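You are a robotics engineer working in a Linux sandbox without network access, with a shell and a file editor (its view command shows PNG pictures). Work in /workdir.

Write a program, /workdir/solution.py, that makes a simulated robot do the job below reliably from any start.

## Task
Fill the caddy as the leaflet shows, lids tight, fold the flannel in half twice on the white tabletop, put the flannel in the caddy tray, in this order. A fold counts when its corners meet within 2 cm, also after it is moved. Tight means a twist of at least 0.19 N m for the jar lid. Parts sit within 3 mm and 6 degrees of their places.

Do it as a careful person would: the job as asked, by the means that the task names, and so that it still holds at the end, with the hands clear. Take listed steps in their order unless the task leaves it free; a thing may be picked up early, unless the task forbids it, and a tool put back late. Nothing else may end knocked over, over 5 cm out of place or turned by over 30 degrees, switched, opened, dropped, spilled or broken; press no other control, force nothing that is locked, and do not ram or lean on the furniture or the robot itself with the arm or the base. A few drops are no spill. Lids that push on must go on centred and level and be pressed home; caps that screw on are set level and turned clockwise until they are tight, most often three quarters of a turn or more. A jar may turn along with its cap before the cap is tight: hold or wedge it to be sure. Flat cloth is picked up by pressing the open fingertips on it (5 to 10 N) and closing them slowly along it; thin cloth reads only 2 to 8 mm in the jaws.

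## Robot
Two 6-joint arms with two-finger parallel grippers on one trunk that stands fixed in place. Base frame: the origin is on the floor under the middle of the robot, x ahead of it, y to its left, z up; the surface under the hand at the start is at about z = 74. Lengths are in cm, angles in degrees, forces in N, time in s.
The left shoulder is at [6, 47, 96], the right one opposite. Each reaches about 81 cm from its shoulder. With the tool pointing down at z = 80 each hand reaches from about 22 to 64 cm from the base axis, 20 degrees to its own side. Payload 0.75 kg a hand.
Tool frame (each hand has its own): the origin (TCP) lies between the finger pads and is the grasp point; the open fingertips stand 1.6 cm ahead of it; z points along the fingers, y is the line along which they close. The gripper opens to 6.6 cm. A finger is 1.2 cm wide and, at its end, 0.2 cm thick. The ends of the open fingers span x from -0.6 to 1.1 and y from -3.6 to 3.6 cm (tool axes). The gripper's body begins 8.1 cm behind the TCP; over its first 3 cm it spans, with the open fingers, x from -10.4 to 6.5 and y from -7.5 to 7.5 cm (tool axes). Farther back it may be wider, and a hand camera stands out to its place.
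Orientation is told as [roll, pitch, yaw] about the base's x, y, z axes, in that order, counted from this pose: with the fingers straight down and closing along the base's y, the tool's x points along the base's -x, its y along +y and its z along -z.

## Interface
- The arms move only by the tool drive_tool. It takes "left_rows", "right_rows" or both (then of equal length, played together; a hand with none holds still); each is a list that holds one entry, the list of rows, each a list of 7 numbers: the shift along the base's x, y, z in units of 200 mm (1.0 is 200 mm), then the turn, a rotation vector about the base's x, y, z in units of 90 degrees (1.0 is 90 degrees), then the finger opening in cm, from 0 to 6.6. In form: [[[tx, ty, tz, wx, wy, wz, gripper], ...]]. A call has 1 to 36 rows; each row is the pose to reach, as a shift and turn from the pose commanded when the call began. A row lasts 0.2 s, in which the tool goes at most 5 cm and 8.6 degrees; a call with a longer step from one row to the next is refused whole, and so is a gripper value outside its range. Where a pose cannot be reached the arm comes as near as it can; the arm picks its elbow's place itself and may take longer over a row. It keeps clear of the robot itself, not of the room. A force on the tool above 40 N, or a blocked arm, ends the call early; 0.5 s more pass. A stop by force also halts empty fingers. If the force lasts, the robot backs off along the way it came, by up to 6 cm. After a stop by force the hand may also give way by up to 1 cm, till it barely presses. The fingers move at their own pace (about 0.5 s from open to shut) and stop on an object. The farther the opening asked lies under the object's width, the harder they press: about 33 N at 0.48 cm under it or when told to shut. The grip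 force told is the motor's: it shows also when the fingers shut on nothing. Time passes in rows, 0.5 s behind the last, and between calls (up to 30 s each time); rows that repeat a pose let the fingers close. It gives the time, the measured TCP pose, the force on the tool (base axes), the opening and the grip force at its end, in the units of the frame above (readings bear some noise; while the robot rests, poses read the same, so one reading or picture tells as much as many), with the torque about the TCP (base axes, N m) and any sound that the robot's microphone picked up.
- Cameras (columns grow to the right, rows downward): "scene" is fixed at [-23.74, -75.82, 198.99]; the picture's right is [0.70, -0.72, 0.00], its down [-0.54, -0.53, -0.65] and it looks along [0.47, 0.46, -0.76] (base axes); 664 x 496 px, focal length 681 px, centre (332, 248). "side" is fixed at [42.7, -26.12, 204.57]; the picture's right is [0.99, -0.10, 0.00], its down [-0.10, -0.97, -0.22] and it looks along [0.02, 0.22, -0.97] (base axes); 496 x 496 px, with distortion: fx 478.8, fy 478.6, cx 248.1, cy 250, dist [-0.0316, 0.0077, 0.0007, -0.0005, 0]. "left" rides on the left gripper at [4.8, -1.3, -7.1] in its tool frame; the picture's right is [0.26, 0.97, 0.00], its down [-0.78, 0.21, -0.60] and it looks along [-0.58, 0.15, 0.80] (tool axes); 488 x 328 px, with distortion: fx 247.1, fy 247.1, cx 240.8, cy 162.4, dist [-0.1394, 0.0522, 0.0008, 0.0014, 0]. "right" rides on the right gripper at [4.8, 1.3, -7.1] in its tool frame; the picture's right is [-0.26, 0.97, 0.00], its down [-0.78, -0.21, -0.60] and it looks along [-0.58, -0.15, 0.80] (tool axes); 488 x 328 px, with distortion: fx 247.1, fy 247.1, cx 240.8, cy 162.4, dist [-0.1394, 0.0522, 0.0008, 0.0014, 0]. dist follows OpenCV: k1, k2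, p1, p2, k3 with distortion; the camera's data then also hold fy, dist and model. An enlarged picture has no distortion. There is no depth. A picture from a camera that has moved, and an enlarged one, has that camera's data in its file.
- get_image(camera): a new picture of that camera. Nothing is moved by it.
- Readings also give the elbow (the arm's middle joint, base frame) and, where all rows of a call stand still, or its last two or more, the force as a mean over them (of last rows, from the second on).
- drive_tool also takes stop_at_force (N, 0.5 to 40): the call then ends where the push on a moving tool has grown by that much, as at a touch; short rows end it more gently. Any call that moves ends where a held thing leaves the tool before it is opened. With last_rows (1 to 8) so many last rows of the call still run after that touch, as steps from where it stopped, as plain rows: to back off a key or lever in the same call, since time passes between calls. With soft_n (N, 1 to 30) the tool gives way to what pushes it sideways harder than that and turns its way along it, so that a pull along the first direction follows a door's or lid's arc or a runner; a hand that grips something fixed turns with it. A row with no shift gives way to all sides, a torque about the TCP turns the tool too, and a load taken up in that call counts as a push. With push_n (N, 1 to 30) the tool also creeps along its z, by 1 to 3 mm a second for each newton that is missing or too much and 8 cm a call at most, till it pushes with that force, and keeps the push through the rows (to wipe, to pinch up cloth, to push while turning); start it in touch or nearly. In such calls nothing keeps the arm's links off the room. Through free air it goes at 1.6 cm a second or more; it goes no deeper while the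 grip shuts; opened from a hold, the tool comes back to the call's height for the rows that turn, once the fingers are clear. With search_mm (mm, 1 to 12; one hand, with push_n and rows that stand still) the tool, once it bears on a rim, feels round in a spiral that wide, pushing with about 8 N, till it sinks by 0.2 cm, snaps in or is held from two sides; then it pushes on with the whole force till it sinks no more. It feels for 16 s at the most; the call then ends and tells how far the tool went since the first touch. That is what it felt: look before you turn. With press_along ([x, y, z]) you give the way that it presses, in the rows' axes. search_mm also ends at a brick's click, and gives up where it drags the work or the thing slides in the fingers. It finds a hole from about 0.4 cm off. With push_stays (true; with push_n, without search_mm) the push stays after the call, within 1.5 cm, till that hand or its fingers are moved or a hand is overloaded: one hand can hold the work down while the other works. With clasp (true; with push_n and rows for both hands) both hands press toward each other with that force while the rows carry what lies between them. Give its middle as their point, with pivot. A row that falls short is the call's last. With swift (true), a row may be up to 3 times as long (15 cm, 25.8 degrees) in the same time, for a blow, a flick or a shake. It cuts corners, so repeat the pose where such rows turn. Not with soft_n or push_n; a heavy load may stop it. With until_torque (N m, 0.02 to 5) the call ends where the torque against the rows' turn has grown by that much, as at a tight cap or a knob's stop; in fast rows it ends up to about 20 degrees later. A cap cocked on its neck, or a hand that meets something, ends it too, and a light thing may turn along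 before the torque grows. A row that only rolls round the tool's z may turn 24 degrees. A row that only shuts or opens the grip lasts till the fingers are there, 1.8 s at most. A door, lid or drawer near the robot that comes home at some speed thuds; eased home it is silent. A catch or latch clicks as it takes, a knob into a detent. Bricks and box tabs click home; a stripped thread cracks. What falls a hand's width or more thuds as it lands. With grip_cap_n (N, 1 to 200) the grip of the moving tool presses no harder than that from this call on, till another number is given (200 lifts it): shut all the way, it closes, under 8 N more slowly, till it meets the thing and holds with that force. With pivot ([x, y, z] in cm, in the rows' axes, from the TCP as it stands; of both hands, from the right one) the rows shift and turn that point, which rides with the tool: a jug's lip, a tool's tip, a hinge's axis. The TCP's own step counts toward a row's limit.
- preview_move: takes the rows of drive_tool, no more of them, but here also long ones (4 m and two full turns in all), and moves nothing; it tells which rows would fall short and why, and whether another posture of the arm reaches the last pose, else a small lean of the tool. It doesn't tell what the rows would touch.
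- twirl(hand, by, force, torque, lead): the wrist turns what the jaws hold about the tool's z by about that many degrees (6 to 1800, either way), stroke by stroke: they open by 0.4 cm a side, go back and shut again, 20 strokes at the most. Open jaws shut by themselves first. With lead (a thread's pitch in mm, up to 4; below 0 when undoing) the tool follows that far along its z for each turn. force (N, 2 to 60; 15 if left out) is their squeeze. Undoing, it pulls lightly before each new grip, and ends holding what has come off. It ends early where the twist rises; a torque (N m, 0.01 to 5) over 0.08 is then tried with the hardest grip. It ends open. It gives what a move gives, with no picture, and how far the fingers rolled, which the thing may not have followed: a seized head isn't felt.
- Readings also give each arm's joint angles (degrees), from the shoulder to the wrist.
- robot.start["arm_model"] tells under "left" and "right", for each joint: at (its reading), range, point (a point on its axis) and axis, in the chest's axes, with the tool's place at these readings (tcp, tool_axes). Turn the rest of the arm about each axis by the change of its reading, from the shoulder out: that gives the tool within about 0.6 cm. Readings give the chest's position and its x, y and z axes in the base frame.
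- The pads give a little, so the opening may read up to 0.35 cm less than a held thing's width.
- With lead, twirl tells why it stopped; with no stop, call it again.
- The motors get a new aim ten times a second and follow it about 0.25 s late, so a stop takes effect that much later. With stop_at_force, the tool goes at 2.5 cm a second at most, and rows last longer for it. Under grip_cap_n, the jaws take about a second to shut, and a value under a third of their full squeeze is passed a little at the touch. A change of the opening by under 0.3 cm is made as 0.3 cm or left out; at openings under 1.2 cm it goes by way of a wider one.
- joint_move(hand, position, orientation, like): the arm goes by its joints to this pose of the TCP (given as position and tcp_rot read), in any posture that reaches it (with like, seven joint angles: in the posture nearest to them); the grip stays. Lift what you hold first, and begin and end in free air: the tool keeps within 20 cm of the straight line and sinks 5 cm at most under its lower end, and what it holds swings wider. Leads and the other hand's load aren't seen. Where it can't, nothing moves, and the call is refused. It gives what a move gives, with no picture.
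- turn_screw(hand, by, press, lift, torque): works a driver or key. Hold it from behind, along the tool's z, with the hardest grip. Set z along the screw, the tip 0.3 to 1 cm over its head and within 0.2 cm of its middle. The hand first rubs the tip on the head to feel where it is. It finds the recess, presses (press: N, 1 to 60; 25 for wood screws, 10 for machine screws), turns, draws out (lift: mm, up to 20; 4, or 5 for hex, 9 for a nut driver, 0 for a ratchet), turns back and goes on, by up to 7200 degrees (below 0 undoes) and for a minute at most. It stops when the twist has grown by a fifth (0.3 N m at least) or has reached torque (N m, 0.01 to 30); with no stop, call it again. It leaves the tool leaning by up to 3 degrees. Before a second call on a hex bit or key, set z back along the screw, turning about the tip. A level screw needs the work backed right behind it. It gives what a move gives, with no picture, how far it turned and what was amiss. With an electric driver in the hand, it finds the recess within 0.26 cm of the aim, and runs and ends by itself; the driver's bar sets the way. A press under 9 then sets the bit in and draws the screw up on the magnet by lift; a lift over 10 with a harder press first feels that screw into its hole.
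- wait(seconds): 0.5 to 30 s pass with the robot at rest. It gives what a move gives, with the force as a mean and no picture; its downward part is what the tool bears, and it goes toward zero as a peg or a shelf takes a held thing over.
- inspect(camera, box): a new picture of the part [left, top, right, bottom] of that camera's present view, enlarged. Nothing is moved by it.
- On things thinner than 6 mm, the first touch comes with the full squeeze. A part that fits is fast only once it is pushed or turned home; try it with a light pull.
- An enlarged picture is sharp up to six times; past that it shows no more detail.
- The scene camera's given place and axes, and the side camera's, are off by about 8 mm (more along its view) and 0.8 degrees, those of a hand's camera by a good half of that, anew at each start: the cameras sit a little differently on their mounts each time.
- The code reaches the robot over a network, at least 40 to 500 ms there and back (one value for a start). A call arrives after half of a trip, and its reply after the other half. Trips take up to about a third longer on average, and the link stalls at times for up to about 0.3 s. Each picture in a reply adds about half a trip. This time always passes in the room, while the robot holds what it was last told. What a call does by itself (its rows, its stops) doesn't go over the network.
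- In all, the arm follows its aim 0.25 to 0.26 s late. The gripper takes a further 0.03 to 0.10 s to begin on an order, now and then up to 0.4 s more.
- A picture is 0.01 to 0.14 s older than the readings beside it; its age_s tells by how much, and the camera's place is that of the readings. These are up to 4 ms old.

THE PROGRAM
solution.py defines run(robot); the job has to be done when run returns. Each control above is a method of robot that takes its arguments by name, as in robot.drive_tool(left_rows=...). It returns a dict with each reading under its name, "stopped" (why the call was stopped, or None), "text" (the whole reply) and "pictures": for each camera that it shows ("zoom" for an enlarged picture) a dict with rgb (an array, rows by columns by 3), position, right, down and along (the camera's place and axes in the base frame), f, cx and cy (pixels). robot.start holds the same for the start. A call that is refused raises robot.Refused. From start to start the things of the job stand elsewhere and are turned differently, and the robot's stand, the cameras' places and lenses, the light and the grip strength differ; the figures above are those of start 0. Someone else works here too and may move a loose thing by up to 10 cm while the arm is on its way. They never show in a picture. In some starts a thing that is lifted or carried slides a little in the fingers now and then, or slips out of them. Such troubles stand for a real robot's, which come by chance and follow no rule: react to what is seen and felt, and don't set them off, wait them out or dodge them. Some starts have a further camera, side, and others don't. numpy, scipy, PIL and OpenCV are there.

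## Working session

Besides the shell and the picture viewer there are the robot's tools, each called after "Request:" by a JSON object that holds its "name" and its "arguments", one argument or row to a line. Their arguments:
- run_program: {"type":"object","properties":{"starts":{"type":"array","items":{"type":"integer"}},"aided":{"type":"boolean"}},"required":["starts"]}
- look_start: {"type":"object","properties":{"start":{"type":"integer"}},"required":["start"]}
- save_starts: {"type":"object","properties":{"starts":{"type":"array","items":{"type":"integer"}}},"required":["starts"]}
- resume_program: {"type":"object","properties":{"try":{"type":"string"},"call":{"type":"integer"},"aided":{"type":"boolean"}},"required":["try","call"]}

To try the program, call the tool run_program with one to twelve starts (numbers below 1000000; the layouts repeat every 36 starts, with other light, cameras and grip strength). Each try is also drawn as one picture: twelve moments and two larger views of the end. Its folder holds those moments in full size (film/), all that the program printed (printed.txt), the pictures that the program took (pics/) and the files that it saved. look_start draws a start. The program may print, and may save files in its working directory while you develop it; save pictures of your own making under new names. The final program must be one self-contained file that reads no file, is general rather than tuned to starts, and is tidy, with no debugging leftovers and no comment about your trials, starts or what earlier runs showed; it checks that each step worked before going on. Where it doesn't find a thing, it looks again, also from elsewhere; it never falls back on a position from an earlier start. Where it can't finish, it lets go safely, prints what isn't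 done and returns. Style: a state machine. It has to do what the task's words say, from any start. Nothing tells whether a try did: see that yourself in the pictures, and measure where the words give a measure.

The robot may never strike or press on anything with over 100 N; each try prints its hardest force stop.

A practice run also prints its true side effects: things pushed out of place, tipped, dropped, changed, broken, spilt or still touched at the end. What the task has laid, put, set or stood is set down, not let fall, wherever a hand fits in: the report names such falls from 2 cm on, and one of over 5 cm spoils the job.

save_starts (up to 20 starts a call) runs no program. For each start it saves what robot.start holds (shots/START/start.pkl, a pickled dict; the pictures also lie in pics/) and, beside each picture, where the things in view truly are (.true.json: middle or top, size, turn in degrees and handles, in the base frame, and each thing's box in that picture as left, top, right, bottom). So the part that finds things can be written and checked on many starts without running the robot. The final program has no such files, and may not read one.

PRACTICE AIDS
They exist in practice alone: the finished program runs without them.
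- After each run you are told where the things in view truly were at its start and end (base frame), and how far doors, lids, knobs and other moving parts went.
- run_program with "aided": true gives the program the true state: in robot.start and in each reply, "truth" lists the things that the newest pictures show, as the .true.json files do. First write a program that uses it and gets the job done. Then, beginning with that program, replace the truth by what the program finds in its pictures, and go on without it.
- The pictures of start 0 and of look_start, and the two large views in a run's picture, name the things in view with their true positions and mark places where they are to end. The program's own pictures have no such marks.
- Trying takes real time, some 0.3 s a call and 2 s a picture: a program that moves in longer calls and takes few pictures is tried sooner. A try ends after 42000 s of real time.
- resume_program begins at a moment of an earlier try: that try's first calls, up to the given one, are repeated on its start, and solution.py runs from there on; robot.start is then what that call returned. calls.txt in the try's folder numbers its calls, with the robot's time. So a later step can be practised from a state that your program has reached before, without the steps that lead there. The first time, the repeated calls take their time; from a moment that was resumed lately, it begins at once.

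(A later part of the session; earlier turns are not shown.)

```bash
cd /workdir && cat src/60_handling.py src/62_fitting.py
```

```text
# ---------------------------------------------------------------- handling the parts

PAD = np.array([0.0, 0.0, 0.9])
Plan = namedtuple("Plan", "score lean pick_yaw place_yaw")

# What a part is set into or onto, and the height of that rim above the part's seat.
HOSTS = {SIEVE: (JAR, 5.2), LID: (JAR, 1.1), CAP: (BOTTLE, 1.3)}


def grasp_pose(part, foot, yaw, lean):
    """The hand's pose for holding an upright part; lean tips the hand about its closing axis."""
    rotation = hand_rotation(yaw, lean)
    return frame(rotation, foot + (part.hold + 0.7 + 0.5 * math.sin(abs(lean))) * UP - rotation @ PAD)


def opening_for(part, room):
    return min(Arm.OPEN, part.width + 2 * room)


class Handler:
    """Picks parts up and sets them down on the table."""

    def __init__(self, rig, eyes, bench, scout):
        self.rig, self.eyes, self.bench, self.scout = rig, eyes, bench, scout
        self.held = None
        self.way_back = None
        self.on_top = None
        self.failed_picks = []
        self.aims = {part: np.array([0.04, -0.02]) for part in PARTS}

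    def best_yaw(self, arm, part, foot, lean, obstacles):
        """The score and yaw of the hand's freest approach to a part that stands there."""
        options = [(-9.0, 0.0)]
        for turned in np.radians(np.arange(-150, 151, 15)):
            yaw = arm.bearing(foot) + turned
            pose = grasp_pose(part, foot, yaw, lean)
            if arm.reaches(pose, 28) and arm.reaches(shifted(pose, 11 * UP), 15):
                gap = min(hand_gap(carry(inverse(pose), obstacles), opening_for(part, 0.8)),
                          self.bench.room_gap(pose), 1.8)
                failures = sum(tried[:2] == (arm, part) and length(tried[2] - foot) < 2 and abs(tried[3] - yaw) < 0.6
                               for tried in self.failed_picks)
                options.append((gap - 0.15 * abs(turned) - 1.5 * abs(lean) - 0.6 * failures, yaw))
        return max(options)

    def around_seat(self, part):
        return self.bench.obstacles([part, SIEVE, *HOSTS.get(part, ())[:1]], False)

    def plan(self, arm, part, source, target=None):
        """The best way for a hand to take the part from source to a spot on the table or to its seat."""
        around = self.bench.obstacles([part])
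        there = around if target is not None else self.around_seat(part)
        plans = []
        for lean in np.radians([0] if part in (SIEVE, LID) and target is None else [0, 12, -12, 24, -24]):
            scores, yaws = zip(self.best_yaw(arm, part, source, lean, around),
                               self.best_yaw(arm, part, self.bench.seat(part) if target is None else target, lean, there))
            plans.append(Plan(min(scores), lean, *yaws))
            if min(scores) > 1.2:
                break
        return max(plans)

    def staging(self, part):
        """A spot where the left hand can leave the part for the right one, and the left hand's plan."""
        options = []
        for spot in self.bench.free_spots(part)[:60:3]:
            plan = self.plan(self.rig.left, part, self.bench.loose[part], spot)
            options.append((min(plan.score, self.plan(self.rig.right, part, spot).score), -len(options), spot, plan))
            if options[-1][0] > 0.9:
                break
        if not options or max(options)[0] < -0.3:
            raise Trouble(f"no way to hand the {part.name} over")
        return max(options)[2:]

    def grip(self, arm, part, plan):
        """Close the fingers on the part, after a close look has shown where exactly it stands."""
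        rig, foot = self.rig, self.bench.loose[part]
        above = (part.top - part.hold + 2.0) * UP
        self.failed_picks.append((arm, part, foot, plan.pick_yaw))
        self.scout.park(rig.other(arm))
        self.scout.travel(arm, shifted(grasp_pose(part, foot, plan.pick_yaw, plan.lean), above), grip=Arm.OPEN)
        view = self.eyes.look(arm.side, foot + part.top / 2 * UP, part.radius + part.top / 4 + 1.5)
        fit = fit_standing(view, part, foot, 1.2, 0.4)
        dbg('pick', arm.side, part.name, np.array(plan), 'fit', fit.pose[:3, 3] - foot, fit.support, fit.count)  #dbg
        show('pick', view, part, fit.pose)  #dbg
        if not convinces(fit, part, True):
            raise Trouble(f"the {part.name} is not where it was")
        foot = view.on_level(view.project(fit.pose[:3, 3]), max(fit.pose[2, 3], TABLE_Z - 0.25))
        self.bench.put(part, foot)
        goal = grasp_pose(part, foot, plan.pick_yaw, plan.lean)
        rig.move(arm, shifted(goal, above - 0.8 * UP), pace=1.0, grip=opening_for(part, 0.8))
        rig.move(arm, shifted(goal, 0.5 * UP), pace=1.3)
        miss = rig.settle(arm, goal, PAD[2], 0.1, 3)
        rig.set_grip(arm, part.width - 0.3, 4)
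        rig.set_grip(arm, 0.0)
        dbg('gripped', arm.width, miss, arm.place - goal[:3, 3])  #dbg
        if abs(arm.width - part.width + 0.15) > 0.45:
            raise Trouble(f"the {part.name} is not in the jaws")
        self.held = inverse(arm.pose) @ frame(None, foot)
        self.held[1, 3] = 0.0
        self.way_back = (arm, part, foot, plan._replace(place_yaw=plan.pick_yaw))
        del self.bench.loose[part]

    def lift(self, arm, part):
        self.rig.move(arm, shifted(arm.pose, 2.5 * UP), pace=1.2)
        self.check_hold(arm, part, self.eyes.look(arm.side))
        self.failed_picks.pop()

    def check_hold(self, arm, part, view):
        """Measure how the part sits in the fingers; it may have slid since the last look."""
        if arm.width < 0.3:
            raise Trouble(f"the {part.name} slipped out of the fingers")
        pad = arm.pose @ frame(None, PAD)

        def refit(pose, reaches):
            return fit_model([view], part.edges, lambda v: pad @ nudge([*v, 0.0]) @ inverse(pad) @ pose,
                             [0.2, 0.08, 0.3, 0.7, 2.0], reaches)

        before = arm.pose @ self.held
        fit = refit(before, (14, 9, 6, 4, 3, 2))
        dbg('hold', part.name, arm.width, fit.values, fit.spread, fit.support, fit.count)  #dbg
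        if fit.support < 0.75:
            slid = max((fit_model([view], part.edges, lambda v, s=slide: before @ frame(None, v - s * UP),
                                  [0.04, 0.04, 0.2], (6, 4, 2)) for slide in np.arange(0, 2.5, 0.4)), key=merit)
            if before[2, 3] - slid.pose[2, 3] > 0.35:
                dbg('SLID', part.name, before[2, 3] - slid.pose[2, 3], merit(fit), merit(slid), merit(refit(slid.pose, (9, 6, 4, 3, 2))))  #dbg
                slid = refit(slid.pose, (9, 6, 4, 3, 2))
                fit = slid if merit(slid) > 1.3 * merit(fit) else fit
        show('hold', view, part, fit.pose)  #dbg
        if fit.support > 0.4 and fit.count > 12:
            self.held = inverse(arm.pose) @ fit.pose
        elif abs(arm.width - part.width + 0.15) > 0.45:
            raise Trouble(f"the {part.name} has shifted in the fingers")

    def back_off(self, arm, part):
        """Lift the part off what it has met, and measure how far, in degrees, that has swung it between the fingers."""
        self.rig.move(arm, shifted(arm.pose, 1.5 * UP), shifted(arm.pose, 6.0 * UP), pace=1.2)
        view, before = self.eyes.look(arm.side), arm.pose @ self.held
        pivot = frame(arm.pose[:3, :3], carry(before, part.pivot * UP))

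        def refit(angle):
            return fit_model([view], part.edges,
                             lambda v: pivot @ nudge([*v[:4], angle + v[4], 0.0]) @ inverse(pivot) @ before,
                             [0.06, 0.04, 0.1, 0.5, 2.0], (4, 3, 2))

        angle, fit = max(((angle, refit(angle)) for angle in range(-24, 25, 3)),
                         key=lambda item: merit(item[1]) - 0.03 * abs(item[0]))
        dbg('swing', part.name, angle + fit.values[4], fit.values[:4], fit.support, fit.count)  #dbg
        tell(self.rig.robot, self.eyes, NAME[part])  #dbg
        show('swing', view, part, fit.pose)  #dbg
        if fit.support < 0.35:
            raise Trouble(f"the {part.name} has shifted in the fingers")
        self.held = inverse(arm.pose) @ fit.pose
        return angle + fit.values[4]

    def look_past(self, arm, part):
        """A picture in which the held part is measured and then ruled out."""
        view = self.eyes.look(arm.side)
        self.check_hold(arm, part, view)
        view.hide(carry(arm.pose @ self.held, part.outline), 3)
        return view

    def hand_for(self, foot, plan):
        """The hand's pose that stands the held part upright on that point."""
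        rotation = hand_rotation(plan.place_yaw, plan.lean)
        tilt = swing(rotation @ self.held[:3, 2], UP)
        if length(tilt) > math.radians(1.5):
            rotation = turn(tilt) @ rotation
        return frame(rotation, foot - rotation @ self.held[:3, 3])

    def bring(self, arm, foot, plan):
        """Carry the held part, clear of all others, until its foot is at that point."""
        goal = self.hand_for(foot, plan)
        self.scout.travel(arm, goal, goal[2, 3] - foot[2] + TABLE_Z + 12.0, pace=3.0)

    def let_go(self, arm, part, room):
        """Ease the force off, open the fingers a little and draw them straight up, off the part."""
        opening = opening_for(part, room)
        self.rig.play({arm: np.linspace(arm.q + arm.lag, arm.at_ease, 4)[1:]})
        self.held = None
        for _ in range(3):
            if not self.rig.play({arm: [arm.at_ease] * 4}, {arm: np.linspace(min(arm.width + 0.3, opening), opening, 3)}):
                break
        self.rig.move(arm, shifted(arm.pose, (part.top - part.hold + 2.5) * UP), pace=1.3)

    def ground(self, arm, goal, force, pace):
        """Lower the held part to the goal, and on until it bears; returns how far the hand stays above the goal."""
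        for depth in np.arange(0.2, 3.2, 0.3):
            above = self.rig.press(arm, shifted(goal, -depth * UP), force, pace)
            if above > -0.04 or arm.force[2] > 6.5:
                break
        return above - depth

    def set_down(self, arm, part, spot, plan):
        self.bring(arm, spot + 2.0 * UP, plan)
        self.check_hold(arm, part, self.eyes.look(arm.side))
        goal = self.hand_for(spot, plan)
        self.rig.move(arm, shifted(goal, 0.6 * UP), pace=0.8)
        self.ground(arm, goal, 3.0, 0.3)
        dbg('set_down', arm.place[2] - goal[2, 3], arm.force)  #dbg
        self.bench.put(part, carry(arm.pose, self.held[:3, 3]))
        self.let_go(arm, part, 0.8)

    def put_back(self):
        """Stand a part that is still in the fingers where it was taken from."""
        if self.held is not None and self.way_back[0].width > max(self.way_back[0].grip, 0.3):
            self.set_down(*self.way_back)
        self.held = None
class Fitter(Handler):
    """Seats the parts in the caddy, with the right hand."""

    TIGHT = 0.22
    ROLL = 24.0
    NUDGES = 0.13 * np.array([(0, 0), (0, 0), (-1, 0), (1, 0), (0, 1), (0, -1), (-1, -1), (1, 1), (-1, 1), (1, -1)])

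    def approach(self, arm, part, plan):
        """Carry the part over its seat, wherever the caddy now stands; returns the plan that suits."""
        confirmed = False
        for _ in range(4):
            seat = self.bench.seat(part)
            self.bring(arm, at_height(seat, TABLE_Z + 13.0 + 2.0 * (part is CAP)), plan)
            view = self.look_past(arm, part)
            if self.scout.caddy_view(view, self.eyes.caddy) or self.scout.caddy_unmoved(view) or confirmed:
                return plan
            self.scout.find_caddy(lambda: self.look_past(arm, part), 45)
            confirmed = length(self.bench.seat(part) - seat) < 1.0
            score, yaw = self.best_yaw(arm, part, self.bench.seat(part), plan.lean, self.around_seat(part))
            if score < 0:
                raise Trouble(f"the {part.name}'s seat cannot be reached with this grip")
            plan = plan._replace(place_yaw=yaw)
        raise Trouble("the caddy is not where it was")

    def refit_caddy(self, view, part):
        """The caddy's pose as a close picture shows it around the part's seat."""
        self.bench.hide_parts(view)
        about = frame(None, self.bench.seat(part))
        fit = fit_model([view], caddy_edges, lambda v: about @ nudge(v) @ inverse(about) @ self.eyes.caddy,
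                        [0.2, 0.2, 0.12, 0.3, 0.3, 0.3], (8, 6, 4, 3, 2))
        dbg('low', fit.values, fit.spread, fit.support, fit.count)  #dbg
        show('caddy', view, None, fit.pose)  #dbg
        if fit.support < 0.5:
            raise Trouble("the caddy is not where it was")
        return fit.pose

    def dips(self, arm, part, at_rim):
        """Whether the part goes on down from that pose; it is tried lightly first, lest it swing in the fingers."""
        self.rig.move(arm, shifted(at_rim, 0.9 * UP), pace=1.2)
        free = max(arm.force[2], 2.0)
        miss = self.rig.settle(arm, shifted(at_rim, 0.4 * UP), self.held[2, 3])
        if part in (BRUSH, LOUPE):
            above = self.rig.press(arm, shifted(at_rim, -0.45 * UP), 0.0, 0.3)
            dbg('touch', part.name, miss, above, arm.place - at_rim[:3, 3], arm.force, free)  #dbg
            if above > 0.12 and arm.force[2] > free + 5.0:
                return False
        above = self.rig.press(arm, shifted(at_rim, -0.8 * UP), 0.0, 0.35)
        dbg('enter', part.name, miss, above, arm.place - at_rim[:3, 3], arm.force)  #dbg
        return above < (0.62 if part is LID else 0.3) and length(arm.place[:2] - at_rim[:2, 3]) < 0.4

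    def enter(self, arm, part, plan):
        """Lower the part past the rim of its seat; returns the hand's pose for the seated part."""
        rig, rim, swung = self.rig, HOSTS.get(part, (None, CADDY_TOP - HOLE_FLOOR))[1], 0.0
        for nudged in self.NUDGES:
            rig.move(arm, self.hand_for(self.bench.seat(part) + (rim + 2.2) * UP, plan), pace=2.0)
            seat = carry(self.refit_caddy(self.look_past(arm, part), part), SEATS[part])
            goal = self.hand_for(seat + rot_z(plan.place_yaw)[:, :2] @ (self.aims[part] + nudged), plan)
            if self.dips(arm, part, shifted(goal, rim * UP)):
                return goal
            # A part that lands on one side of the rim leans toward the other, and takes the hand with it.
            drawn, angle = (arm.place - goal[:3, 3]) @ toward(plan.place_yaw), self.back_off(arm, part)
            drawn += math.radians(angle) * part.pivot
            self.aims[part][0] += 0.13 * np.sign(drawn) * (abs(drawn) > 0.25)
            swung += angle
            if abs(swung) > 4.0:
                raise Trouble(f"the {part.name} has swung in the fingers")
        raise Trouble(f"the {part.name} does not go into its seat")

    def insert(self, arm, part, plan):
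        """Take the held part to its seat and leave it there, a lid or cap tight."""
        goal = self.enter(arm, part, self.approach(arm, part, plan))
        if part is LID:
            self.catch_thread(arm, goal)
        else:
            if part is SIEVE:
                # The fingers have room to open in the jar's mouth only while their tips are just inside it.
                clear = self.bench.seat(part)[2] + part.hold + 0.6 - carry(goal, TIP)[2]
                above = self.rig.press(arm, shifted(goal, max(clear, 0.3) * UP), 0.0, 0.7)
            else:
                above = self.ground(arm, goal, 12.0 if part is CAP else 4.0, 0.7)
            dbg('down', above, 0, arm.place - goal[:3, 3], arm.force)  #dbg
            if above > (0.6 if part is SIEVE else 0.9) or length(arm.place[:2] - goal[:2, 3]) > 0.6:
                self.back_off(arm, part)
                raise Trouble(f"the {part.name} is stuck on its way down")
        top = carry(goal, self.held[:3, 3]) + part.top * UP
        self.bench.seated.append(part)
        self.on_top = frame(goal[:3, :3], top - goal[:3, :3] @ TIP)
        self.let_go(arm, part, 0.22 if part is SIEVE else 0.6)

    def bear(self, arm, pose, push, wanted, roll=0.0):
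        """Bear down in line with the pose, rolling the wrist; returns the push that comes nearer the wanted force."""
        q = arm.joints_for(frame(pose[:3, :3], at_height(pose[:3, 3], arm.place[2])))
        command = np.append(arm.pressing(q + arm.slack(q)[0], push)[:5], arm.q[5])
        stop = self.rig.play({arm: [command + step * np.eye(6)[5] for step in np.radians(np.linspace(0, roll, 4)[1:])]})
        dbg('bear', push, roll, 'tau', -arm.moment @ arm.pose[:3, 2], arm.force, arm.place - pose[:3, 3], (stop or '')[:40], spin(self.rig.robot))  #dbg
        if stop:
            raise Trouble(stop)
        return float(np.clip(push + 0.5 * (wanted - arm.force[2]), wanted, 1.7 * wanted + 4.0))

    def catch_thread(self, arm, seated):
        push = 22.0
        for _ in range(min(6, int((165 - math.degrees(arm.q[5])) / self.ROLL))):
            push = self.bear(arm, seated, push, 15.0, self.ROLL)

    def tighten_lid(self):
        """Turn the lid clockwise under the fingertips, whose push holds the jar until the lid is tight."""
        rig, arm, twists = self.rig, self.rig.right, []
        begin = arm.pose_at(np.append(arm.joints_for(self.on_top)[:5], math.radians(-160)))
        for _ in range(5):
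            self.scout.travel(arm, shifted(begin, 1.5 * UP), begin[2, 3] + 1.5, grip=4.2)
            rig.settle(arm, shifted(begin, 1.0 * UP), TIP[2], 0.08, 3)
            rig.press(arm, begin, 10.0)
            push, tight = 38.0, False
            while arm.q[5] < math.radians(140) and not tight:
                push = self.bear(arm, begin, push, 29.0, self.ROLL)
                twists.append(-arm.moment @ arm.pose[:3, 2])
                tight = len(twists) * self.ROLL > 560 and np.mean(twists[-5:]) > self.TIGHT
            rig.move(arm, shifted(arm.pose, (3.0 if tight else 1.2) * UP), pace=1.0)
            if tight:
                return
        raise Trouble("the lid does not get tight")

    def press_cap(self):
        """Press the cap home with the shut fingertips."""
        rig, arm = self.rig, self.rig.right
        self.scout.travel(arm, shifted(self.on_top, 1.5 * UP), self.on_top[2, 3] + 1.5, grip=0.0, pace=1.5)
        rig.settle(arm, shifted(self.on_top, 0.8 * UP), TIP[2], 0.1, 3)
        rig.press(arm, shifted(self.on_top, -0.2 * UP), 12.0)
        push = 28.0
        for _ in range(8):
            push = self.bear(arm, self.on_top, push, 35.0)
            if arm.force[2] > 31.0:
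                return rig.move(arm, shifted(self.on_top, 3.0 * UP), pace=1.0)
        raise Trouble("the cap could not be pressed firmly")

    def is_seated(self, part):
        """Look, from just above it, whether the part sits where it belongs."""
        arm, seat = self.rig.right, self.bench.seat(part)
        if arm.grip < Arm.OPEN:
            self.rig.set_grip(arm, Arm.OPEN)
        view = self.eyes.look(arm.side)
        hidden = 3.4 if part is SIEVE else CADDY_TOP - SEATS[part][2]
        fit = fit_model([view], lambda *seen: part.edges(*seen, hidden), lambda v: frame(None, seat) @ nudge([*v, 0.0]),
                        [0.3, 0.3, 0.4, 2.0, 2.0], (10, 6, 4, 3, 2))
        show('done', view, part, fit.pose)  #dbg
        off = fit.pose[:3, 3] - carry(self.refit_caddy(view, part), SEATS[part])
        dbg('seated', part.name, off, fit.values[3:], fit.spread, fit.support, fit.count)  #dbg
        return (fit.support > 0.32 and length(off[:2]) < 0.4 and length(fit.values[3:]) < 5.0
                and off[2] < (0.25 if part in (LID, CAP) else 0.45))
```

```bash
cd /workdir && cat src/90_job.py src/77_stowing.py
```

```text
# ---------------------------------------------------------------- the job

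class Job:
    """The state machine: each state does one step, checks it and returns the next state."""

    TRIES = 6
    DRAGS = 4

    def __init__(self, robot):
        self.robot = robot
        self.rig = Rig(robot)
        self.eyes = Eyes(self.rig)
        self.bench = Bench(self.eyes)
        self.scout = Scout(self.rig, self.eyes, self.bench)
        self.fitter = Fitter(self.rig, self.eyes, self.bench, self.scout)
        self.folder = Stower(self.rig, self.eyes, self.bench, self.scout)
        self.flannel = Outline.placed(47.0, 7.0, 0.0, SHEET, SHEET)
        self.folds = 0
        self.drags = 0
        self.calibrated = False
        self.to_do = list(PARTS)
        self.lifted = set()
        self.troubles = 0

    def run(self):
        state = self.choose
        while state:
            try:
                state = state()
            except (Trouble, self.robot.Refused) as trouble:
                print(f"{state.__name__}: {trouble}")
                report_trouble(self, state, trouble)  #dbg
                self.troubles += 1
                state = self.recover if self.troubles < self.TRIES else self.give_up

    def choose(self):
        if not self.calibrated:
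            return self.calibrate
        if not self.to_do:
            return self.view_flannel
        part = self.to_do[0]
        if part in self.bench.seated:
            return self.secure
        if part not in self.bench.loose:
            return self.survey
        in_reach = self.fitter.plan(self.rig.right, part, self.bench.loose[part]).score > 0.7
        return self.seat if in_reach else self.hand_over

    def calibrate(self):
        self.scout.calibrate()
        self.calibrated, self.troubles = True, 0
        return self.choose

    def survey(self):
        self.scout.survey([part for part in self.to_do if part not in self.bench.loose])
        return self.choose

    def pick(self, arm, part, plan):
        flannel = None if part in self.lifted else self.bench.cloth_under(part)
        self.fitter.grip(arm, part, plan)
        if flannel is not None:
            self.folder.strip_off(arm, flannel)
        self.fitter.lift(arm, part)
        self.lifted.add(part)

    def hand_over(self):
        """The left hand stands the next part where the right one can take it."""
        arm, part = self.rig.left, self.to_do[0]
        self.scout.locate(arm, part)
        spot, plan = self.fitter.staging(part)
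        self.pick(arm, part, plan)
        self.fitter.set_down(arm, part, spot, plan)
        return self.seat

    def seat(self):
        arm, part = self.rig.right, self.to_do[0]
        self.scout.locate(arm, part)
        plan = self.fitter.plan(arm, part, self.bench.loose[part])
        if plan.score < -0.3:
            raise Trouble(f"the right hand cannot take the {part.name} to its seat")
        self.pick(arm, part, plan)
        self.fitter.insert(arm, part, plan)
        return self.secure

    def secure(self):
        """Tighten the part if it is a lid or cap, and see that it sits right."""
        part = self.to_do[0]
        if part is LID:
            self.fitter.tighten_lid()
        elif part is CAP:
            self.fitter.press_cap()
        else:
            self.scout.travel(self.rig.right, shifted(self.fitter.on_top, 2.5 * UP), self.fitter.on_top[2, 3] + 2.0)
        if not self.fitter.is_seated(part):
            raise Trouble(f"the {part.name} does not sit right")
        tell(self.robot, self.eyes, NAME[part])  #dbg
        self.to_do.pop(0)
        self.troubles = 0
        return self.choose

    def view_flannel(self):
        """See how the flannel lies; that tells what is to be done with it next."""
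        expected = self.flannel
        stowed = self.in_tray(expected.middle)
        if stowed:
            self.scout.find_caddy(self.folder.look_past_cloth, 45)
        self.flannel = self.folder.find(expected, TABLE_Z + 0.1 + 0.15 * expected.folds + CADDY_FLOOR * stowed)
        if self.flannel.folds < expected.folds:
            raise Trouble("the flannel does not lie as it was laid")
        if not self.flannel.even:
            raise Trouble("the flannel's corners do not meet")
        if self.flannel.folds > self.folds:
            self.troubles = self.drags = 0
        self.folds = self.flannel.folds
        if self.folds == 2 and self.in_tray(self.flannel.middle):
            return self.finish if self.in_tray(self.flannel.corners) else self.tuck_in
        return (self.fold_once, self.fold_twice, self.stow)[self.folds]

    def in_tray(self, points):
        return bool(np.abs(carry(inverse(self.eyes.caddy), points)[..., :2] - TRAY_MIDDLE).max() < TRAY_HALF + 0.3)

    def in_place(self, goal, drag):
        """Whether the flannel lies at the goal; if not, it is dragged there and has to be viewed again."""
        if goal is self.flannel or self.drags and self.flannel.lies_as(goal, 1.5 * self.drags, 4.0 * self.drags):
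            return True
        if self.drags == self.DRAGS:
            raise Trouble("the flannel does not follow the fingers")
        self.drags += 1
        drag(self.flannel, goal)
        self.flannel = goal
        return False

    def fold_once(self):
        if self.in_place(self.folder.sheet_place(), self.folder.spread):
            self.flannel = self.folder.fold_sheet(self.flannel)
        return self.view_flannel

    def fold_twice(self):
        if self.in_place(self.folder.strip_place(), self.folder.turn_strip):
            self.flannel = self.folder.fold_strip(self.flannel)
        return self.view_flannel

    def stow(self):
        if self.in_place(self.folder.packet_place(self.flannel), self.folder.slide_packet):
            self.flannel = self.folder.stow(self.flannel)
        return self.view_flannel

    def tuck_in(self):
        self.drags += 1
        if self.drags > self.DRAGS:
            raise Trouble("the flannel does not follow the fingers")
        self.flannel = self.folder.tuck_in(self.flannel)
        return self.view_flannel

    def recover(self):
        """Empty the hands and lift them; what was being handled has to be looked for anew."""
        self.empty_hands()
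        self.lift_hands()
        if self.to_do:
            self.bench.loose.pop(self.to_do[0], None)
        return self.choose

    def empty_hands(self):
        if self.to_do:
            self.fitter.put_back()
        else:
            self.folder.put_down()

    def lift_hands(self):
        for arm in self.rig.arms:
            if arm.place[2] < Scout.TRAVEL_Z:
                self.rig.set_grip(arm, min(arm.width + 1.0, Arm.OPEN))
                self.rig.move(arm, shifted(arm.pose, (Scout.TRAVEL_Z - arm.place[2]) * UP), pace=1.5)

    def give_up(self):
        for step in (self.empty_hands, self.lift_hands):
            try:
                step()
            except (Trouble, self.robot.Refused) as trouble:
                print(f"while letting go: {trouble}")
        steps = ["fold the flannel once", "fold it again", "put it in the tray"][self.folds:]
        print("not done: " + ", ".join([f"seat the {part.name}" for part in self.to_do] + steps))

    def finish(self):
        self.lift_hands()
        print("done")


def run(robot):
    Job(robot).run()
# ---------------------------------------------------------------- putting the flannel into the tray

class Stower(Folder):
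    """Takes the packet by its second fold, and carries it hanging into the tray."""

    DEPTH = 5.2
    SAWING = ((-1.0, -4.0), (0.4, -3.5), (3.2, 3.5), (DEPTH, 0.0))

    def scoop_way(self, packet):
        """The hand's heading and its fingertip's way; that runs to and fro, or the fold would cling and roll up."""
        return packet.inward(NEAR), np.array([packet.spot(NEAR, depth) + aside * packet.inward(LEFT)
                                              for depth, aside in self.SAWING])

    @staticmethod
    def holding_place(packet):
        """How and where the left hand holds the packet down while the right one gets under it."""
        way, across = packet.inward(NEAR), packet.inward(LEFT)
        return (hand_rotation(heading(across), math.radians(30), heading(across - 0.6 * way)),
                packet.spot(LEFT, 2.4) + 3.0 * way + 0.4 * UP)

    def packet_place(self, packet):
        """Where the packet is to lie for the right hand to get under it; it is left where it is if that will do."""
        def demands(option):
            way, points = self.scoop_way(option)
            return ({self.rig.left: [resting_at(*self.holding_place(option))],
                     self.rig.right: [spatula_at(way, point, Arm.OPEN, 54) for point in points]}, option.border)

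        options = [Outline.placed(x, y, yaw, HALF_SHEET, HALF_SHEET)
                   for y in self.LINES + 2 for x, yaw in ((47, 5), (49, 15), (48, 25))]
        return self.first_fit([packet] + options, demands, "take up the flannel")

    def slide_packet(self, packet, goal):
        self.drag(packet, goal, {self.rig.left: (-1, 0, -45, 12)}, Arm.OPEN)

    def clamp_fold(self, packet):
        """Get the right hand's finger under the fold, and close until all four layers are held."""
        rig, (left, right) = self.rig, self.rig.arms
        way, across = packet.inward(NEAR), packet.inward(LEFT)
        self.come_over({left: shifted(resting_at(*self.holding_place(packet)), 14 * UP + way - 4 * across),
                        right: spatula_at(way, packet.spot(NEAR, 1.0) + 14 * UP, 5.0, 24)}, 5.0)
        packet = self.look_down(right, packet, (NEAR, LEFT))
        way, points = self.scoop_way(packet)
        rig.move(right, spatula_at(way, points[0] + 8 * UP, Arm.OPEN, 48), grip=Arm.OPEN)
        hold, _ = self.land({left: self.holding_place(packet)}, 4.0, 3.0)
        self.slip_under(right, way, points, Arm.OPEN, 54, 1.5)
        self.rise(hold, 5.0)
        self.scout.park(left)
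        spy_stow(self, 'scoop', packet)  #dbg
        self.flatten_grip(right, way, 4)
        self.check_layers(4, right)
        return packet

    def take_up(self, packet):
        """Take the packet by its fold and lift it till it hangs; returns how far it hangs below the fingertips."""
        arm, packet = self.rig.right, self.clamp_fold(packet)
        way, hang = packet.inward(NEAR), packet.depth - self.DEPTH + 0.6
        tip, rotation = arm.tip, hand_rotation(heading(way) + math.pi / 2, math.radians(10), heading(way))
        options = [fingertips_at(rotation, at_height(tip, TABLE_Z + hang + 7) - 7 * way - aside * ASIDE)
                   for aside in range(3, 24, 3)]
        high = self.first_fit(options, lambda pose: ({arm: [pose]}, []), "lift the flannel")
        self.rig.move(arm, shifted(arm.pose, 3 * UP - 1.5 * way), high, pace=1.5)
        spy_stow(self, 'hang', hang)  #dbg
        self.check_layers(4, arm)
        return hang

    def tray_track(self, hang):
        """The way along which the packet is drawn into the tray, and the hand's poses.

        They begin off to the packet's open side, so that its loose edges trail and do not fold under.
        """
        arm, caddy = self.rig.right, self.eyes.caddy
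        tray = carry(caddy, [*TRAY_MIDDLE, CADDY_FLOOR + 0.2])

        def track(option):
            way, quarter, lean, outward = option
            rotation = (turn(np.cross(toward(arm.bearing(tray)), UP) * math.radians(outward))
                        @ hand_rotation(heading(way) + quarter * math.pi / 2))
            knots = [(hang + 8, hang + 2.5, lean or 5 * quarter), (hang + 6.5, hang - 1, lean or 5 * quarter),
                     (hang, hang - 4.5, lean or 10), (3, 3.5, 10), (1, 0.8, 10), (0, 0.8, 10)]
            poses = lay_track(rotation, tray + (hang - 8.5) * way - 0.4 * rotation[:, 0], way, knots, (4, 7, 7, 4, 1))
            return [shifted(pose, 0.5 * max(9 - k, 0) * at_height(rotation[:, 0], 0)) for k, pose in enumerate(poses)]

        def effort(option):
            roll = abs(arm.joints_for(track(option)[-1])[5] - arm.q[5])
            return option[2] / 10 + option[3] / 6 + roll / 3 + 2 * abs(option[0] @ caddy[:3, 1]) + 2.5 * option[1]

        options = itertools.product((caddy[:3, 0], -caddy[:3, 0], -caddy[:3, 1]), (1, -1), (0, 10, 22), (0, 8, 16, 24))
        option = self.first_fit(sorted(options, key=effort), lambda option: (
            {arm: track(option)[::-3] + [track(option)[0], shifted(track(option)[-1], 2.1 * option[0] + 0.6 * UP)]}, []),
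            "lay the flannel into the tray", self.MARGINS[1:])
        dbg('TRAY', option[0] @ caddy[:3, :2], option[1:])  #dbg
        return option[0], track(option)

    def uncurl(self, arm, pose):
        """Tip the hand and back; the hanging packet, which curls toward its underside, springs flat."""
        for angle in np.radians([-30, -22, -14]):
            tipped = fingertips_at(pose[:3, :3] @ rot_x(angle), carry(pose, TIP))
            if self.fits({arm: [tipped]}, [], *self.MARGINS[1]):
                self.rig.move(arm, tipped, pose, pace=1.5)
                dbg('UNCURL', math.degrees(angle))  #dbg
                return

    def look_past_cloth(self):
        view = self.eyes.look("right")
        view.clear[cv2.dilate((view.material("purple") > 0.5).astype(np.uint8), np.ones((9, 9), np.uint8)) > 0] = 0
        return view

    def stow(self, packet):
        """Carry the packet into the tray, wherever the caddy now stands. Returns where it should lie."""
        arm = self.rig.right
        self.scout.find_caddy(self.look_past_cloth, 60)
        hang = self.take_up(packet)
        lifted = arm.pose
        try:
            self.scout.hover(arm, *(self.eyes.caddy[:2, 3] - (0, 7)), 32.0)
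            if not self.scout.caddy_unmoved(self.look_past_cloth()):
                self.scout.find_caddy(self.look_past_cloth, 35, 7.0)
            way, track = self.tray_track(hang)
        except Trouble:
            self.scout.travel(arm, lifted, Scout.TRAVEL_Z + hang, pace=2.5)
            raise
        self.scout.travel(arm, shifted(track[0], 3 * UP), Scout.TRAVEL_Z + hang, pace=2.5)
        self.uncurl(arm, shifted(track[0], 3 * UP))
        self.check_layers(4, arm)
        self.lay({arm: track}, way)
        spy_stow(self, 'tray', way)  #dbg
        x, y, _ = carry(self.eyes.caddy, [*TRAY_MIDDLE, 0.0])
        return Outline.placed(x, y, math.degrees(heading(-way)), HALF_SHEET, HALF_SHEET)

    def tuck_in(self, packet):
        """Slide a packet that lies partly on the tray's rim to the tray's middle. Returns where it should lie."""
        caddy = self.eyes.caddy
        yaw = heading(packet.forward)
        yaw -= wrap(4 * (yaw - heading(caddy[:3, 0]))) / 4
        goal = Outline.placed(*carry(caddy, [*TRAY_MIDDLE, 0.0])[:2], math.degrees(yaw), HALF_SHEET, HALF_SHEET)
        lead = 3.0 * unit(carry(inverse(packet.pose), goal.middle))
        self.drag(packet, goal, {self.rig.right: (*lead[:2], math.degrees(heading(lead)) % 180 - 90, 0)}, Arm.OPEN)
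        return goal
```

```bash
cd /workdir && cat src/37_parts.py src/40_eyes.py src/55_scout.py
```

```text
# ---------------------------------------------------------------- the loose parts

class Part:
    """A round part, described from the middle of its foot upward.

    Each entry of the profile is a radius, a height and the material of the
    surface up to the next entry (None where its look varies). The fingertips
    hold it at the height hold, where the jaws read width; between them it can
    swing about the height pivot.
    """

    def __init__(self, name, colour, hold, width, *profile):
        self.name, self.colour, self.hold, self.width = name, colour, hold, width
        self.radii, self.heights = np.array([entry[:2] for entry in profile], float).T
        self.heights += 1e-3 * np.arange(len(profile))
        self.materials = np.array([entry[2] or "?" for entry in profile[:-1]] + [""])
        self.radius, self.top = self.radii.max(), self.heights.max()
        self.pivot = self.heights[np.isclose(2 * self.radii, width)].max()
        levels = np.linspace(0, len(profile) - 1, 4 * len(profile) - 3)
        rings = {(round(np.interp(k, range(len(profile)), self.radii), 1),
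                  round(2 * np.interp(k, range(len(profile)), self.heights)) / 2) for k in levels}
        self.skin = np.vstack([with_height(circle(round(5 * r) + 4) * r, min(z, self.top)) for r, z in sorted(rings)])
        self.outline = np.vstack([with_height(circle(10) * 1.06 * r, z)
                                  for r, z in zip(self.radii, self.heights) if r > 0.5])

    def first_hit(self, eye, points):
        """For rays from the eye: where they meet the part (1 is at the point), and what material."""
        rise, way = np.diff(self.heights), (points - eye)[:, None]
        slope = np.diff(self.radii) / rise
        r0, r1 = self.radii[:-1] + slope * (eye[2] - self.heights[:-1]), slope * way[..., 2]
        a, b = (way[..., :2] ** 2).sum(-1) - r1 ** 2, way[..., :2] @ eye[:2] - r0 * r1
        square = b * b - a * (eye[:2] @ eye[:2] - r0 ** 2)
        far = (np.multiply.outer([-1, 1], np.sqrt(np.maximum(square, 0))) - b) / np.where(a == 0, 1e-9, a)
        share = (eye[2] + far * way[..., 2] - self.heights[:-1]) / rise
        far = np.where((square >= 0) & (share >= 0) & (share <= 1), far, np.inf).min(0)
        return far.min(1), self.materials[np.where(np.isfinite(far.min(1)), far.argmin(1), -1)]

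    def contours(self, eye):
        """Points, with their tangents, on the profile's circles and on the outlines of its walls."""
        points, along = [], []
        for k, (r, z) in enumerate(zip(self.radii, self.heights)):
            if r > 0.2:
                ring = circle(round(16 * r) + 16)
                points.append(with_height(ring * r, z))
                along.append(np.cross(UP, with_height(ring, 0.0)))
            if k and abs(z - self.heights[k - 1]) > 0.4:
                slope = (r - self.radii[k - 1]) / (z - self.heights[k - 1])
                cosine = (r + slope * (eye[2] - z)) / max(length(eye[:2]), 1e-6)
                for side in (-1, 1) if abs(cosine) < 1 else ():
                    out = toward(heading(eye) + side * math.acos(cosine))
                    ends = out * self.radii[k - 1:k + 1, None] + UP * self.heights[k - 1:k + 1, None]
                    line = np.linspace(*ends, round(3 * length(ends[1] - ends[0])) + 3)[1:-1]
                    points.append(line)
                    along.append(np.tile(unit(ends[1] - ends[0]), (len(line), 1)))
        return np.vstack(points), np.vstack(along)

    def edges(self, view, pose, lowest=0.0):
        """The part's edges, from that height up, that this camera can see."""
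        eye = carry(inverse(pose), view.eye)
        points, along = self.contours(eye)
        across, distance = unit(np.cross(along, points - eye)), length(points - eye)
        pixel = across * (distance / view.focal[0])[:, None]
        (inner, outer), further = ([self.first_hit(eye, points + side * step * pixel)[1] for side in (-1, 1)]
                                   for step in (0.2, 1.2))
        keep = (((self.first_hit(eye, points)[0] - 1) * distance > -0.1) & (inner != outer)
                & (inner == further[0]) & (outer == further[1]) & (inner != "?") & (outer != "?")
                & (points[:, 2] >= lowest))
        swap = inner == ""
        return Edges(points[keep], along[keep], np.where(swap[:, None], -across, across)[keep],
                     np.where(swap, outer, inner)[keep], np.where(swap, inner, outer)[keep])


JAR = Part("jar", "shade", 2.8, 5.2,
           (0, 0, "grey"), (2.52, 0, "grey"), (2.6, 0.1, "grey"), (2.6, 4.35, "white"), (2.42, 4.6, "grey"),
           (2.42, 5.6, "white"), (2.17, 5.6, "grey"), (2.17, 0.3, "grey"), (0, 0.3, None))
SIEVE = Part("sieve", "red", 3.8, 1.36,
             (0, 0, "red"), (1.85, 0, "red"), (1.93, 1.4, "red"), (1.8, 1.47, "red"), (0.3, 0.3, "red"),
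             (0.3, 3.45, "red"), (0.68, 3.45, "red"), (0.68, 4.6, "red"), (0.58, 4.7, "red"), (0, 4.7, None))
LID = Part("lid", "deep teal", 0.35, 5.6,
           (0, 0, "teal"), (2.8, 0, "teal"), (2.8, 1.4, "teal"), (2.7, 1.5, "teal"), (0, 1.5, None))
BOTTLE = Part("bottle", "deep blue", 4.6, 3.2,
              (0, 0, "blue"), (1.5, 0, "blue"), (1.6, 0.12, "blue"), (1.6, 2.9, None), (1.6, 5.9, "blue"),
              (1.6, 6.9, "blue"), (1.48, 7.25, "blue"), (1.15, 7.55, "blue"), (0.8, 7.6, "light"),
              (0.8, 8.3, "light"), (0.3, 8.3, "light"), (0.24, 9.0, "light"), (0, 9.0, None))
CAP = Part("cap", "deep yellow", 0.45, 2.2,
           (0, 0, "yellow"), (1.1, 0, "yellow"), (1.1, 1.78, "yellow"), (0.98, 1.9, "yellow"), (0, 1.9, None))
LOUPE = Part("loupe", "black", 3.2, 4.1,
             (0, 0, "slate"), (1.5, 0, "slate"), (1.5, 1.75, None), (1.5, 2.25, "slate"), (1.52, 2.4, "slate"),
             (2.05, 4.3, "slate"), (2.0, 4.4, "slate"), (1.85, 4.4, None), (0, 1.0, None))
BRUSH = Part("brush", "lit beech", 3.4, 1.6,
             (0, 0, "beech"), (0.7, 0, "beech"), (0.8, 0.15, "beech"), (0.8, 5.4, "beech"), (0.68, 5.85, None),
             (0.66, 7.15, "black"), (0.82, 9.0, "black"), (0, 9.1, None))
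PARTS = (JAR, SIEVE, LID, BOTTLE, CAP, LOUPE, BRUSH)


def colour_blobs(view, part):
    """Places of patches that have the part's colour and about its size; stout cores first, then the largest."""
    mask = (view.material(part.colour) * view.clear > 0.5).astype(np.uint8)
    span = max(3, round(0.8 * part.radius * view.focal[0] / max(view.eye[2] - TABLE_Z, 10.0)))
    whole, found = part.radius * (2 * part.top + math.pi * part.radius), []
    for patches in (cv2.morphologyEx(mask, cv2.MORPH_OPEN, cv2.getStructuringElement(cv2.MORPH_ELLIPSE, (span, span))),
                    cv2.morphologyEx(mask, cv2.MORPH_CLOSE, np.ones((3, 3), np.uint8))):
        _, _, stats, middles = cv2.connectedComponentsWithStats(patches)
        places = view.on_level(middles[1:], TABLE_Z + part.top / 2)
        areas = stats[1:, cv2.CC_STAT_AREA] * (length(places - view.eye) / view.focal[0]) ** 2
        found += [places[k] for k in np.argsort(-areas) if 0.02 * whole < areas[k] < 2.5 * whole
                  and all(length(places[k] - other) > 0.5 for other in found)]
    return found


def fit_standing(view, part, place, doubt, height_doubt=0.12):
    """Fit the upright part near a place that is off by up to doubt cm."""
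    pose = frame(None, place)
    reach = view.focal[0] * doubt / length(place + part.top / 2 * UP - view.eye)
    if reach > 8:
        middle = place + part.top / 2 * UP
        shift = best_shift(view, pose, part.edges(view, pose), reach)
        pose = shifted(pose, view.on_level(view.project(middle) + shift, middle[2]) - middle)
    reaches = [r for r in (12, 8, 5) if r < reach / 2] + [4, 3, 2]
    return fit_model([view], part.edges, lambda v: shifted(pose, v), [1.0, 1.0, height_doubt], reaches)


def convinces(fit, part, expected=False):
    """Whether enough of the part's edges were found; shadows easily pass for the white jar's."""
    return fit.support > (0.27 if expected else 0.58 if part is JAR else 0.42) and fit.count >= (60 if part is JAR else 15)


def merit(fit):
    return fit.support * fit.count ** 0.5
# ---------------------------------------------------------------- cameras and calibration

# Sections of a finger from its tip backward: z, lowest and highest x, thickness along y (tool axes).
FINGER = np.array([(1.6, -0.6, 0.62, 0.25), (-3.2, -1.0, 1.65, 2.4), (-4.3, -1.5, 2.2, 3.4), (-6.4, -1.5, 2.2, 4.2)])


def finger_points(width):
    """Corners of the fingers' convex pieces, in the tool frame."""
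    return [np.array([(x, side * (width / 2 + y), z) for z, low, high, thick in FINGER[k:k + 2]
                      for x in (low, high) for y in (0, thick)])
            for side in (-1, 1) for k in range(len(FINGER) - 1)]


Sighting = namedtuple("Sighting", "arm q view relative weight")


class Eyes:
    """Takes pictures, and keeps arms, cameras and caddy in one common frame."""

    ARM_SPREAD = np.array([1.2, 0.5, 0.5, 2.5, 2.5, 2.5, 0.35, 0.35, 0.4, 0.35, 0.35, 0.35])

    def __init__(self, rig):
        self.rig = rig
        pictures = rig.robot.start["pictures"]
        self.arms = {arm.side: arm for arm in rig.arms}
        self.lenses = {name: View(picture, given_pose(picture), np.ones(3)) for name, picture in pictures.items()}
        self.white = {name: white_of(picture["rgb"]) for name, picture in pictures.items()}
        self.fixed = {name: given_pose(pictures[name]) for name in pictures if name not in self.arms}
        self.errors = np.zeros(24)
        self.sightings = []
        self.caddy = None

    def camera_pose(self, camera):
        arm = self.arms.get(camera)
        return arm.pose @ arm.mount if arm else self.fixed[camera]

    def look(self, camera, at=None, radius=0.0):
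        """A new picture; given a point and a radius, enlarged to show that ball."""
        box = None if at is None else self.box(camera, at, radius)
        if box:
            picture = self.rig.robot.inspect(camera=camera, box=box)["pictures"]["zoom"]
        else:
            picture = self.rig.robot.get_image(camera=camera)["pictures"][camera]
        arm = self.arms.get(camera)
        if arm:
            arm.q = arm.kin.backward(given_pose(picture) @ inverse(arm.given_mount))
        view = View(picture, self.camera_pose(camera), self.white[camera])
        if arm:
            for finger in finger_points(arm.width):
                view.hide(carry(arm.pose, finger))
        return view

    def box(self, camera, at, radius):
        lens = self.lenses[camera]
        local = carry(inverse(self.camera_pose(camera)), at)
        half = max(lens.focal[0] * radius / max(local[2], 1.0), lens.size[1] / 12)
        if half > 0.45 * lens.size[1]:
            return None
        middle = np.clip(lens.image_of(local), half, lens.size - half)
        return [int(v) for v in (*(middle - half), *(middle + half))]

    def note(self, arm, q, view, doubt):
        """Keep what a picture of the caddy, taken at these joint angles, tells about the arm."""
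        view.pose = arm.pose_at(q) @ arm.mount
        fit = sight_caddy(view, self.caddy, doubt)
        dbg('calib', arm.side, arm.pose_at(q)[:3, 3], doubt, fit.support, fit.count)  #dbg
        if fit.support > 0.6 and fit.count > 60:
            noise = np.linalg.inv(fit.information + 1e-2 * np.eye(6)) + np.diag([0.02] * 3 + [0.04] * 3) ** 2
            self.sightings.append(Sighting(arm, q, view, inverse(view.pose) @ fit.pose,
                                           np.linalg.cholesky(np.linalg.inv(noise)).T))
            self.adjust()

    def count(self, arm):
        return sum(seen.arm is arm for seen in self.sightings)

    def drop_odd(self):
        """Leave out the sightings that are at odds with the others, and return them."""
        misfits = length(self.residuals(np.concatenate([self.errors, table_values(self.caddy)])))
        odd = [self.sightings.pop(k) for k in np.flatnonzero(misfits > 5.0)[::-1]]
        self.adjust()
        return odd

    def reconcile(self):
        """An odd picture may have been fitted to a wrong edge: fit it anew from where the others put the caddy."""
        for seen in self.drop_odd():
            self.note(seen.arm, seen.q, seen.view, 0.0)
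        self.drop_odd()

    def residuals(self, values):
        result = []
        for seen in self.sightings:
            arm = seen.arm
            errors = values[:12] if arm is self.rig.left else values[12:24]
            camera = arm.kin.forward(seen.q + np.radians(errors[:6])) @ arm.given_mount @ nudge(errors[6:])
            off = inverse(camera @ seen.relative) @ table_pose(*values[24:])
            result.append(seen.weight @ np.append(off[:3, 3], np.degrees(cv2.Rodrigues(off[:3, :3])[0])))
        return np.reshape(result, (-1, 6))

    def adjust(self):
        """Fit joint zeros, camera mounts and the caddy's stand to all sightings."""
        first = np.concatenate([self.errors, table_values(self.caddy)])
        middle = np.where(np.arange(len(first)) < 24, 0.0, first)
        spread = np.concatenate([self.ARM_SPREAD, self.ARM_SPREAD, [3.0, 3.0, 6.0]])

        def cost(values):
            off = self.residuals(values)
            off = off / (1 + (length(off)[:, None] / 4) ** 2) ** 0.25
            return np.append(off, (values - middle) / spread)

        values = least_squares(cost, first, x_scale=spread, max_nfev=12).x
        self.errors, self.caddy = values[:24], table_pose(*values[24:])
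        for arm, errors in zip(self.rig.arms, self.errors.reshape(2, 12)):
            arm.zero, arm.mount = np.radians(errors[:6]), arm.given_mount @ nudge(errors[6:])
        dbg('misfit', length(self.residuals(values)), values[24:])  #dbg


def aim_camera(arm, rotation, target, distance, ahead=0.25):
    """The hand's pose at which its camera sees the target ahead of the fingertips."""
    sight = rotation @ arm.mount[:3, :3] @ unit(np.array([0.0, -ahead, 1.0]))
    return frame(rotation, target - distance * sight - rotation @ arm.mount[:3, 3])


def calibration_poses(arm, caddy, count):
    """Poses that show the caddy to the hand's camera and differ as much as can be."""
    target, poses = carry(caddy, [0.0, -3.0, 2.0]), []
    outward = arm.bearing(target)
    near = arm.side == "right"
    for yaw in np.radians(np.arange(-100, 101, 20)) + outward:
        for lean in np.radians([0, 15, 30] if near else [0, 15, 30, 45]):
            for way in np.radians([-120, -60, 0, 60, 120] if lean else [0]) + outward:
                for distance in (22, 28, 36) if near else range(30, 65, 5):
                    pose = aim_camera(arm, hand_rotation(yaw, lean, way), target, distance)
                    x, y, z = pose[:3, 3] - TABLE_Z * UP
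                    q = arm.joints_for(pose)
                    if (arm.reaches(pose, 40) and 15 < z < 32 and 20 < x < 44 + 0.3 * z and abs(q[3]) < 0.8
                            and abs(q[5]) < 2.2 and pose[2, 0] > -0.2):
                        poses.append((q * [0.5, 1, 1, 2, 2, 1], pose))
    joints = np.array([q for q, _ in poses])
    chosen = [int(length(joints - joints.mean(0)).argmin())]
    while len(chosen) < count:
        chosen.append(int(length(joints[:, None] - joints[chosen]).min(1).argmax()))
    return [poses[k][1] for k in chosen[:1] + sorted(chosen[1:], key=lambda k: joints[k, 5])]
# ---------------------------------------------------------------- looking for things

class Scout:
    """Moves the cameras about to calibrate the arms and to find caddy and parts."""

    TRAVEL_Z = TABLE_Z + 14.5

    def __init__(self, rig, eyes, bench):
        self.rig, self.eyes, self.bench = rig, eyes, bench

    def travel(self, arm, goal, level=TRAVEL_Z, grip=None, pace=4.0):
        """Go to a pose, passing over the things with the TCP no lower than that level."""
        ends = [arm.drawn_in(shifted(pose, max(level - pose[2, 3], 0) * UP)) for pose in (arm.pose, goal)]
        goals = ends[:1] * bool(arm.place[2] < level - 0.5) + ends[1:] + [goal] * bool(goal[2, 3] < level)
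        self.rig.move(arm, *goals, pace=pace, grip=grip)

    def park(self, arm):
        """Take a hand out of the other one's way."""
        place = np.array([30.0, 42.0, 102.0] if arm is self.rig.left else [28.0, -50.0, 102.0])
        if length(arm.place - place) > 3 and arm.place[1] * np.sign(place[1]) < 32:
            self.travel(arm, frame(hand_rotation(arm.bearing(place)), place), pace=4.5)

    def hover(self, arm, x, y, height):
        """Bring the camera as near above a point of the table as the arm gets; False if it cannot."""
        yaw = math.radians(-15 if arm is self.rig.left else 15)
        target = np.array([x, y, TABLE_Z])
        for lean in np.radians([0, 10, 20, 30, 40]):
            pose = aim_camera(arm, hand_rotation(yaw, lean, arm.bearing(target)), target, height + 8.0, 0.36)
            if arm.reaches(pose, 36) and self.bench.room_gap(pose) > 0:
                if abs(y) < 25 or y * arm.kin.shoulder[1] < 0:
                    self.park(self.rig.other(arm))
                self.travel(arm, pose, pace=4.5)
                return True
        return False

    def overlook(self, arm, x, y, height=28.0):
        return self.eyes.look(arm.side) if self.hover(arm, x, y, height) else None

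    def update(self, view, best):
        """Enter the parts that the picture shows better than best ({part: merit}) tells."""
        for part in PARTS:
            fit = None if part in self.bench.seated else self.bench.detect(view, part)
            if fit and merit(fit) > best.get(part, 0):
                best[part] = merit(fit)
                self.bench.put(part, fit.pose[:3, 3])

    def survey(self, wanted=PARTS):
        """Look over the table until the wanted parts are found, and chart it anew."""
        left, right = self.rig.arms
        self.bench.sharpness[:] = 0
        best = {}
        lookouts = [(right, 27, -5), (right, 42, -5), (left, 27, 18), (left, 30, 42), (left, 41, 36), (left, 53, 33),
                    (left, 50, 50), (left, 36, 54), (left, 24, 34), (left, 48, 18), (left, 60, 42), (right, 28, -25),
                    (right, 54, -15)]
        for count, (arm, x, y) in enumerate(lookouts):
            if count >= 6 and all(part in best for part in wanted):
                break
            view = self.overlook(arm, x, y)
            if view:
                self.bench.chart(view)
                self.update(view, best)
                dbg('survey', arm.side, x, y, {p.name: round(m, 1) for p, m in best.items()})  #dbg
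        missing = [part.name for part in wanted if part not in best]
        if missing:
            raise Trouble("not found: " + ", ".join(missing))

    def locate(self, arm, part):
        """Look from above where the part was last seen; failing that, everywhere."""
        best = {}
        view = self.overlook(arm, *self.bench.loose[part][:2], 20.0) if part in self.bench.loose else None
        if view:
            self.update(view, best)
        if part not in best:
            self.survey([part])

    def caddy_view(self, view, guess, least=35):
        """Take the caddy's stand from a picture, if that many of its edges pin it down near the guess."""
        last, self.eyes.caddy = self.eyes.caddy, guess
        self.bench.hide_parts(view)
        fit = sight_caddy(view, guess, 4.0)
        dbg('caddy_view', fit.support, fit.count, table_values(fit.pose), fit.spread[[0, 1, 5]])  #dbg
        seen = (fit.support > 0.6 and fit.count > least and fit.spread[:2].max() < 0.6
                and angle_between(fit.pose[:3, 2], UP) < 7)
        self.eyes.caddy = table_pose(*table_values(fit.pose)) if seen else last
        return seen

    def caddy_unmoved(self, view):
        self.bench.hide_parts(view)
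        fit = sight_caddy(view, self.eyes.caddy, 1.0)
        dbg('unmoved', fit.support, fit.count, fit.pose[:3, 3] - self.eyes.caddy[:3, 3])  #dbg
        return fit.support > 0.7 and fit.count > 12 and length(fit.pose[:2, 3] - self.eyes.caddy[:2, 3]) < 2.0

    def find_caddy(self, look=None, least=90, aside=0.0):
        """Search for the caddy anywhere on the right hand's side of the table, aiming that far to its right."""
        arm, last = self.rig.right, self.eyes.caddy
        near = [] if last is None else [tuple(last[:2, 3])]
        for x, y in near + [(42, -28), (50, -22), (36, -36), (52, -36), (34, -18)]:
            if self.hover(arm, x, y - aside, 32.0):
                view = look() if look else self.eyes.look(arm.side)
                if self.caddy_view(view, search_caddy(view, last), least):
                    return
        raise Trouble("the caddy is not in sight")

    def calibrate(self):
        """Show the caddy to each hand's camera from many sides, and fit the arms to the pictures."""
        self.eyes.sightings = []
        self.find_caddy()
        for arm in (self.rig.right, self.rig.left):
            self.park(self.rig.other(arm))
            for pose in calibration_poses(arm, self.eyes.caddy, 8):
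                self.rig.move(arm, pose, pace=4.5)
                radius, doubt = (26.0, 9.0) if self.eyes.count(arm) < 2 else (21.0, 5.0)
                view = self.eyes.look(arm.side, carry(self.eyes.caddy, 2 * UP), radius)
                self.eyes.note(arm, arm.q.copy(), view, doubt)
            self.eyes.reconcile()
            if self.eyes.count(arm) < 6 or self.eyes.count(self.rig.right) < 6:
                raise Trouble("the pictures of the caddy do not agree")
```

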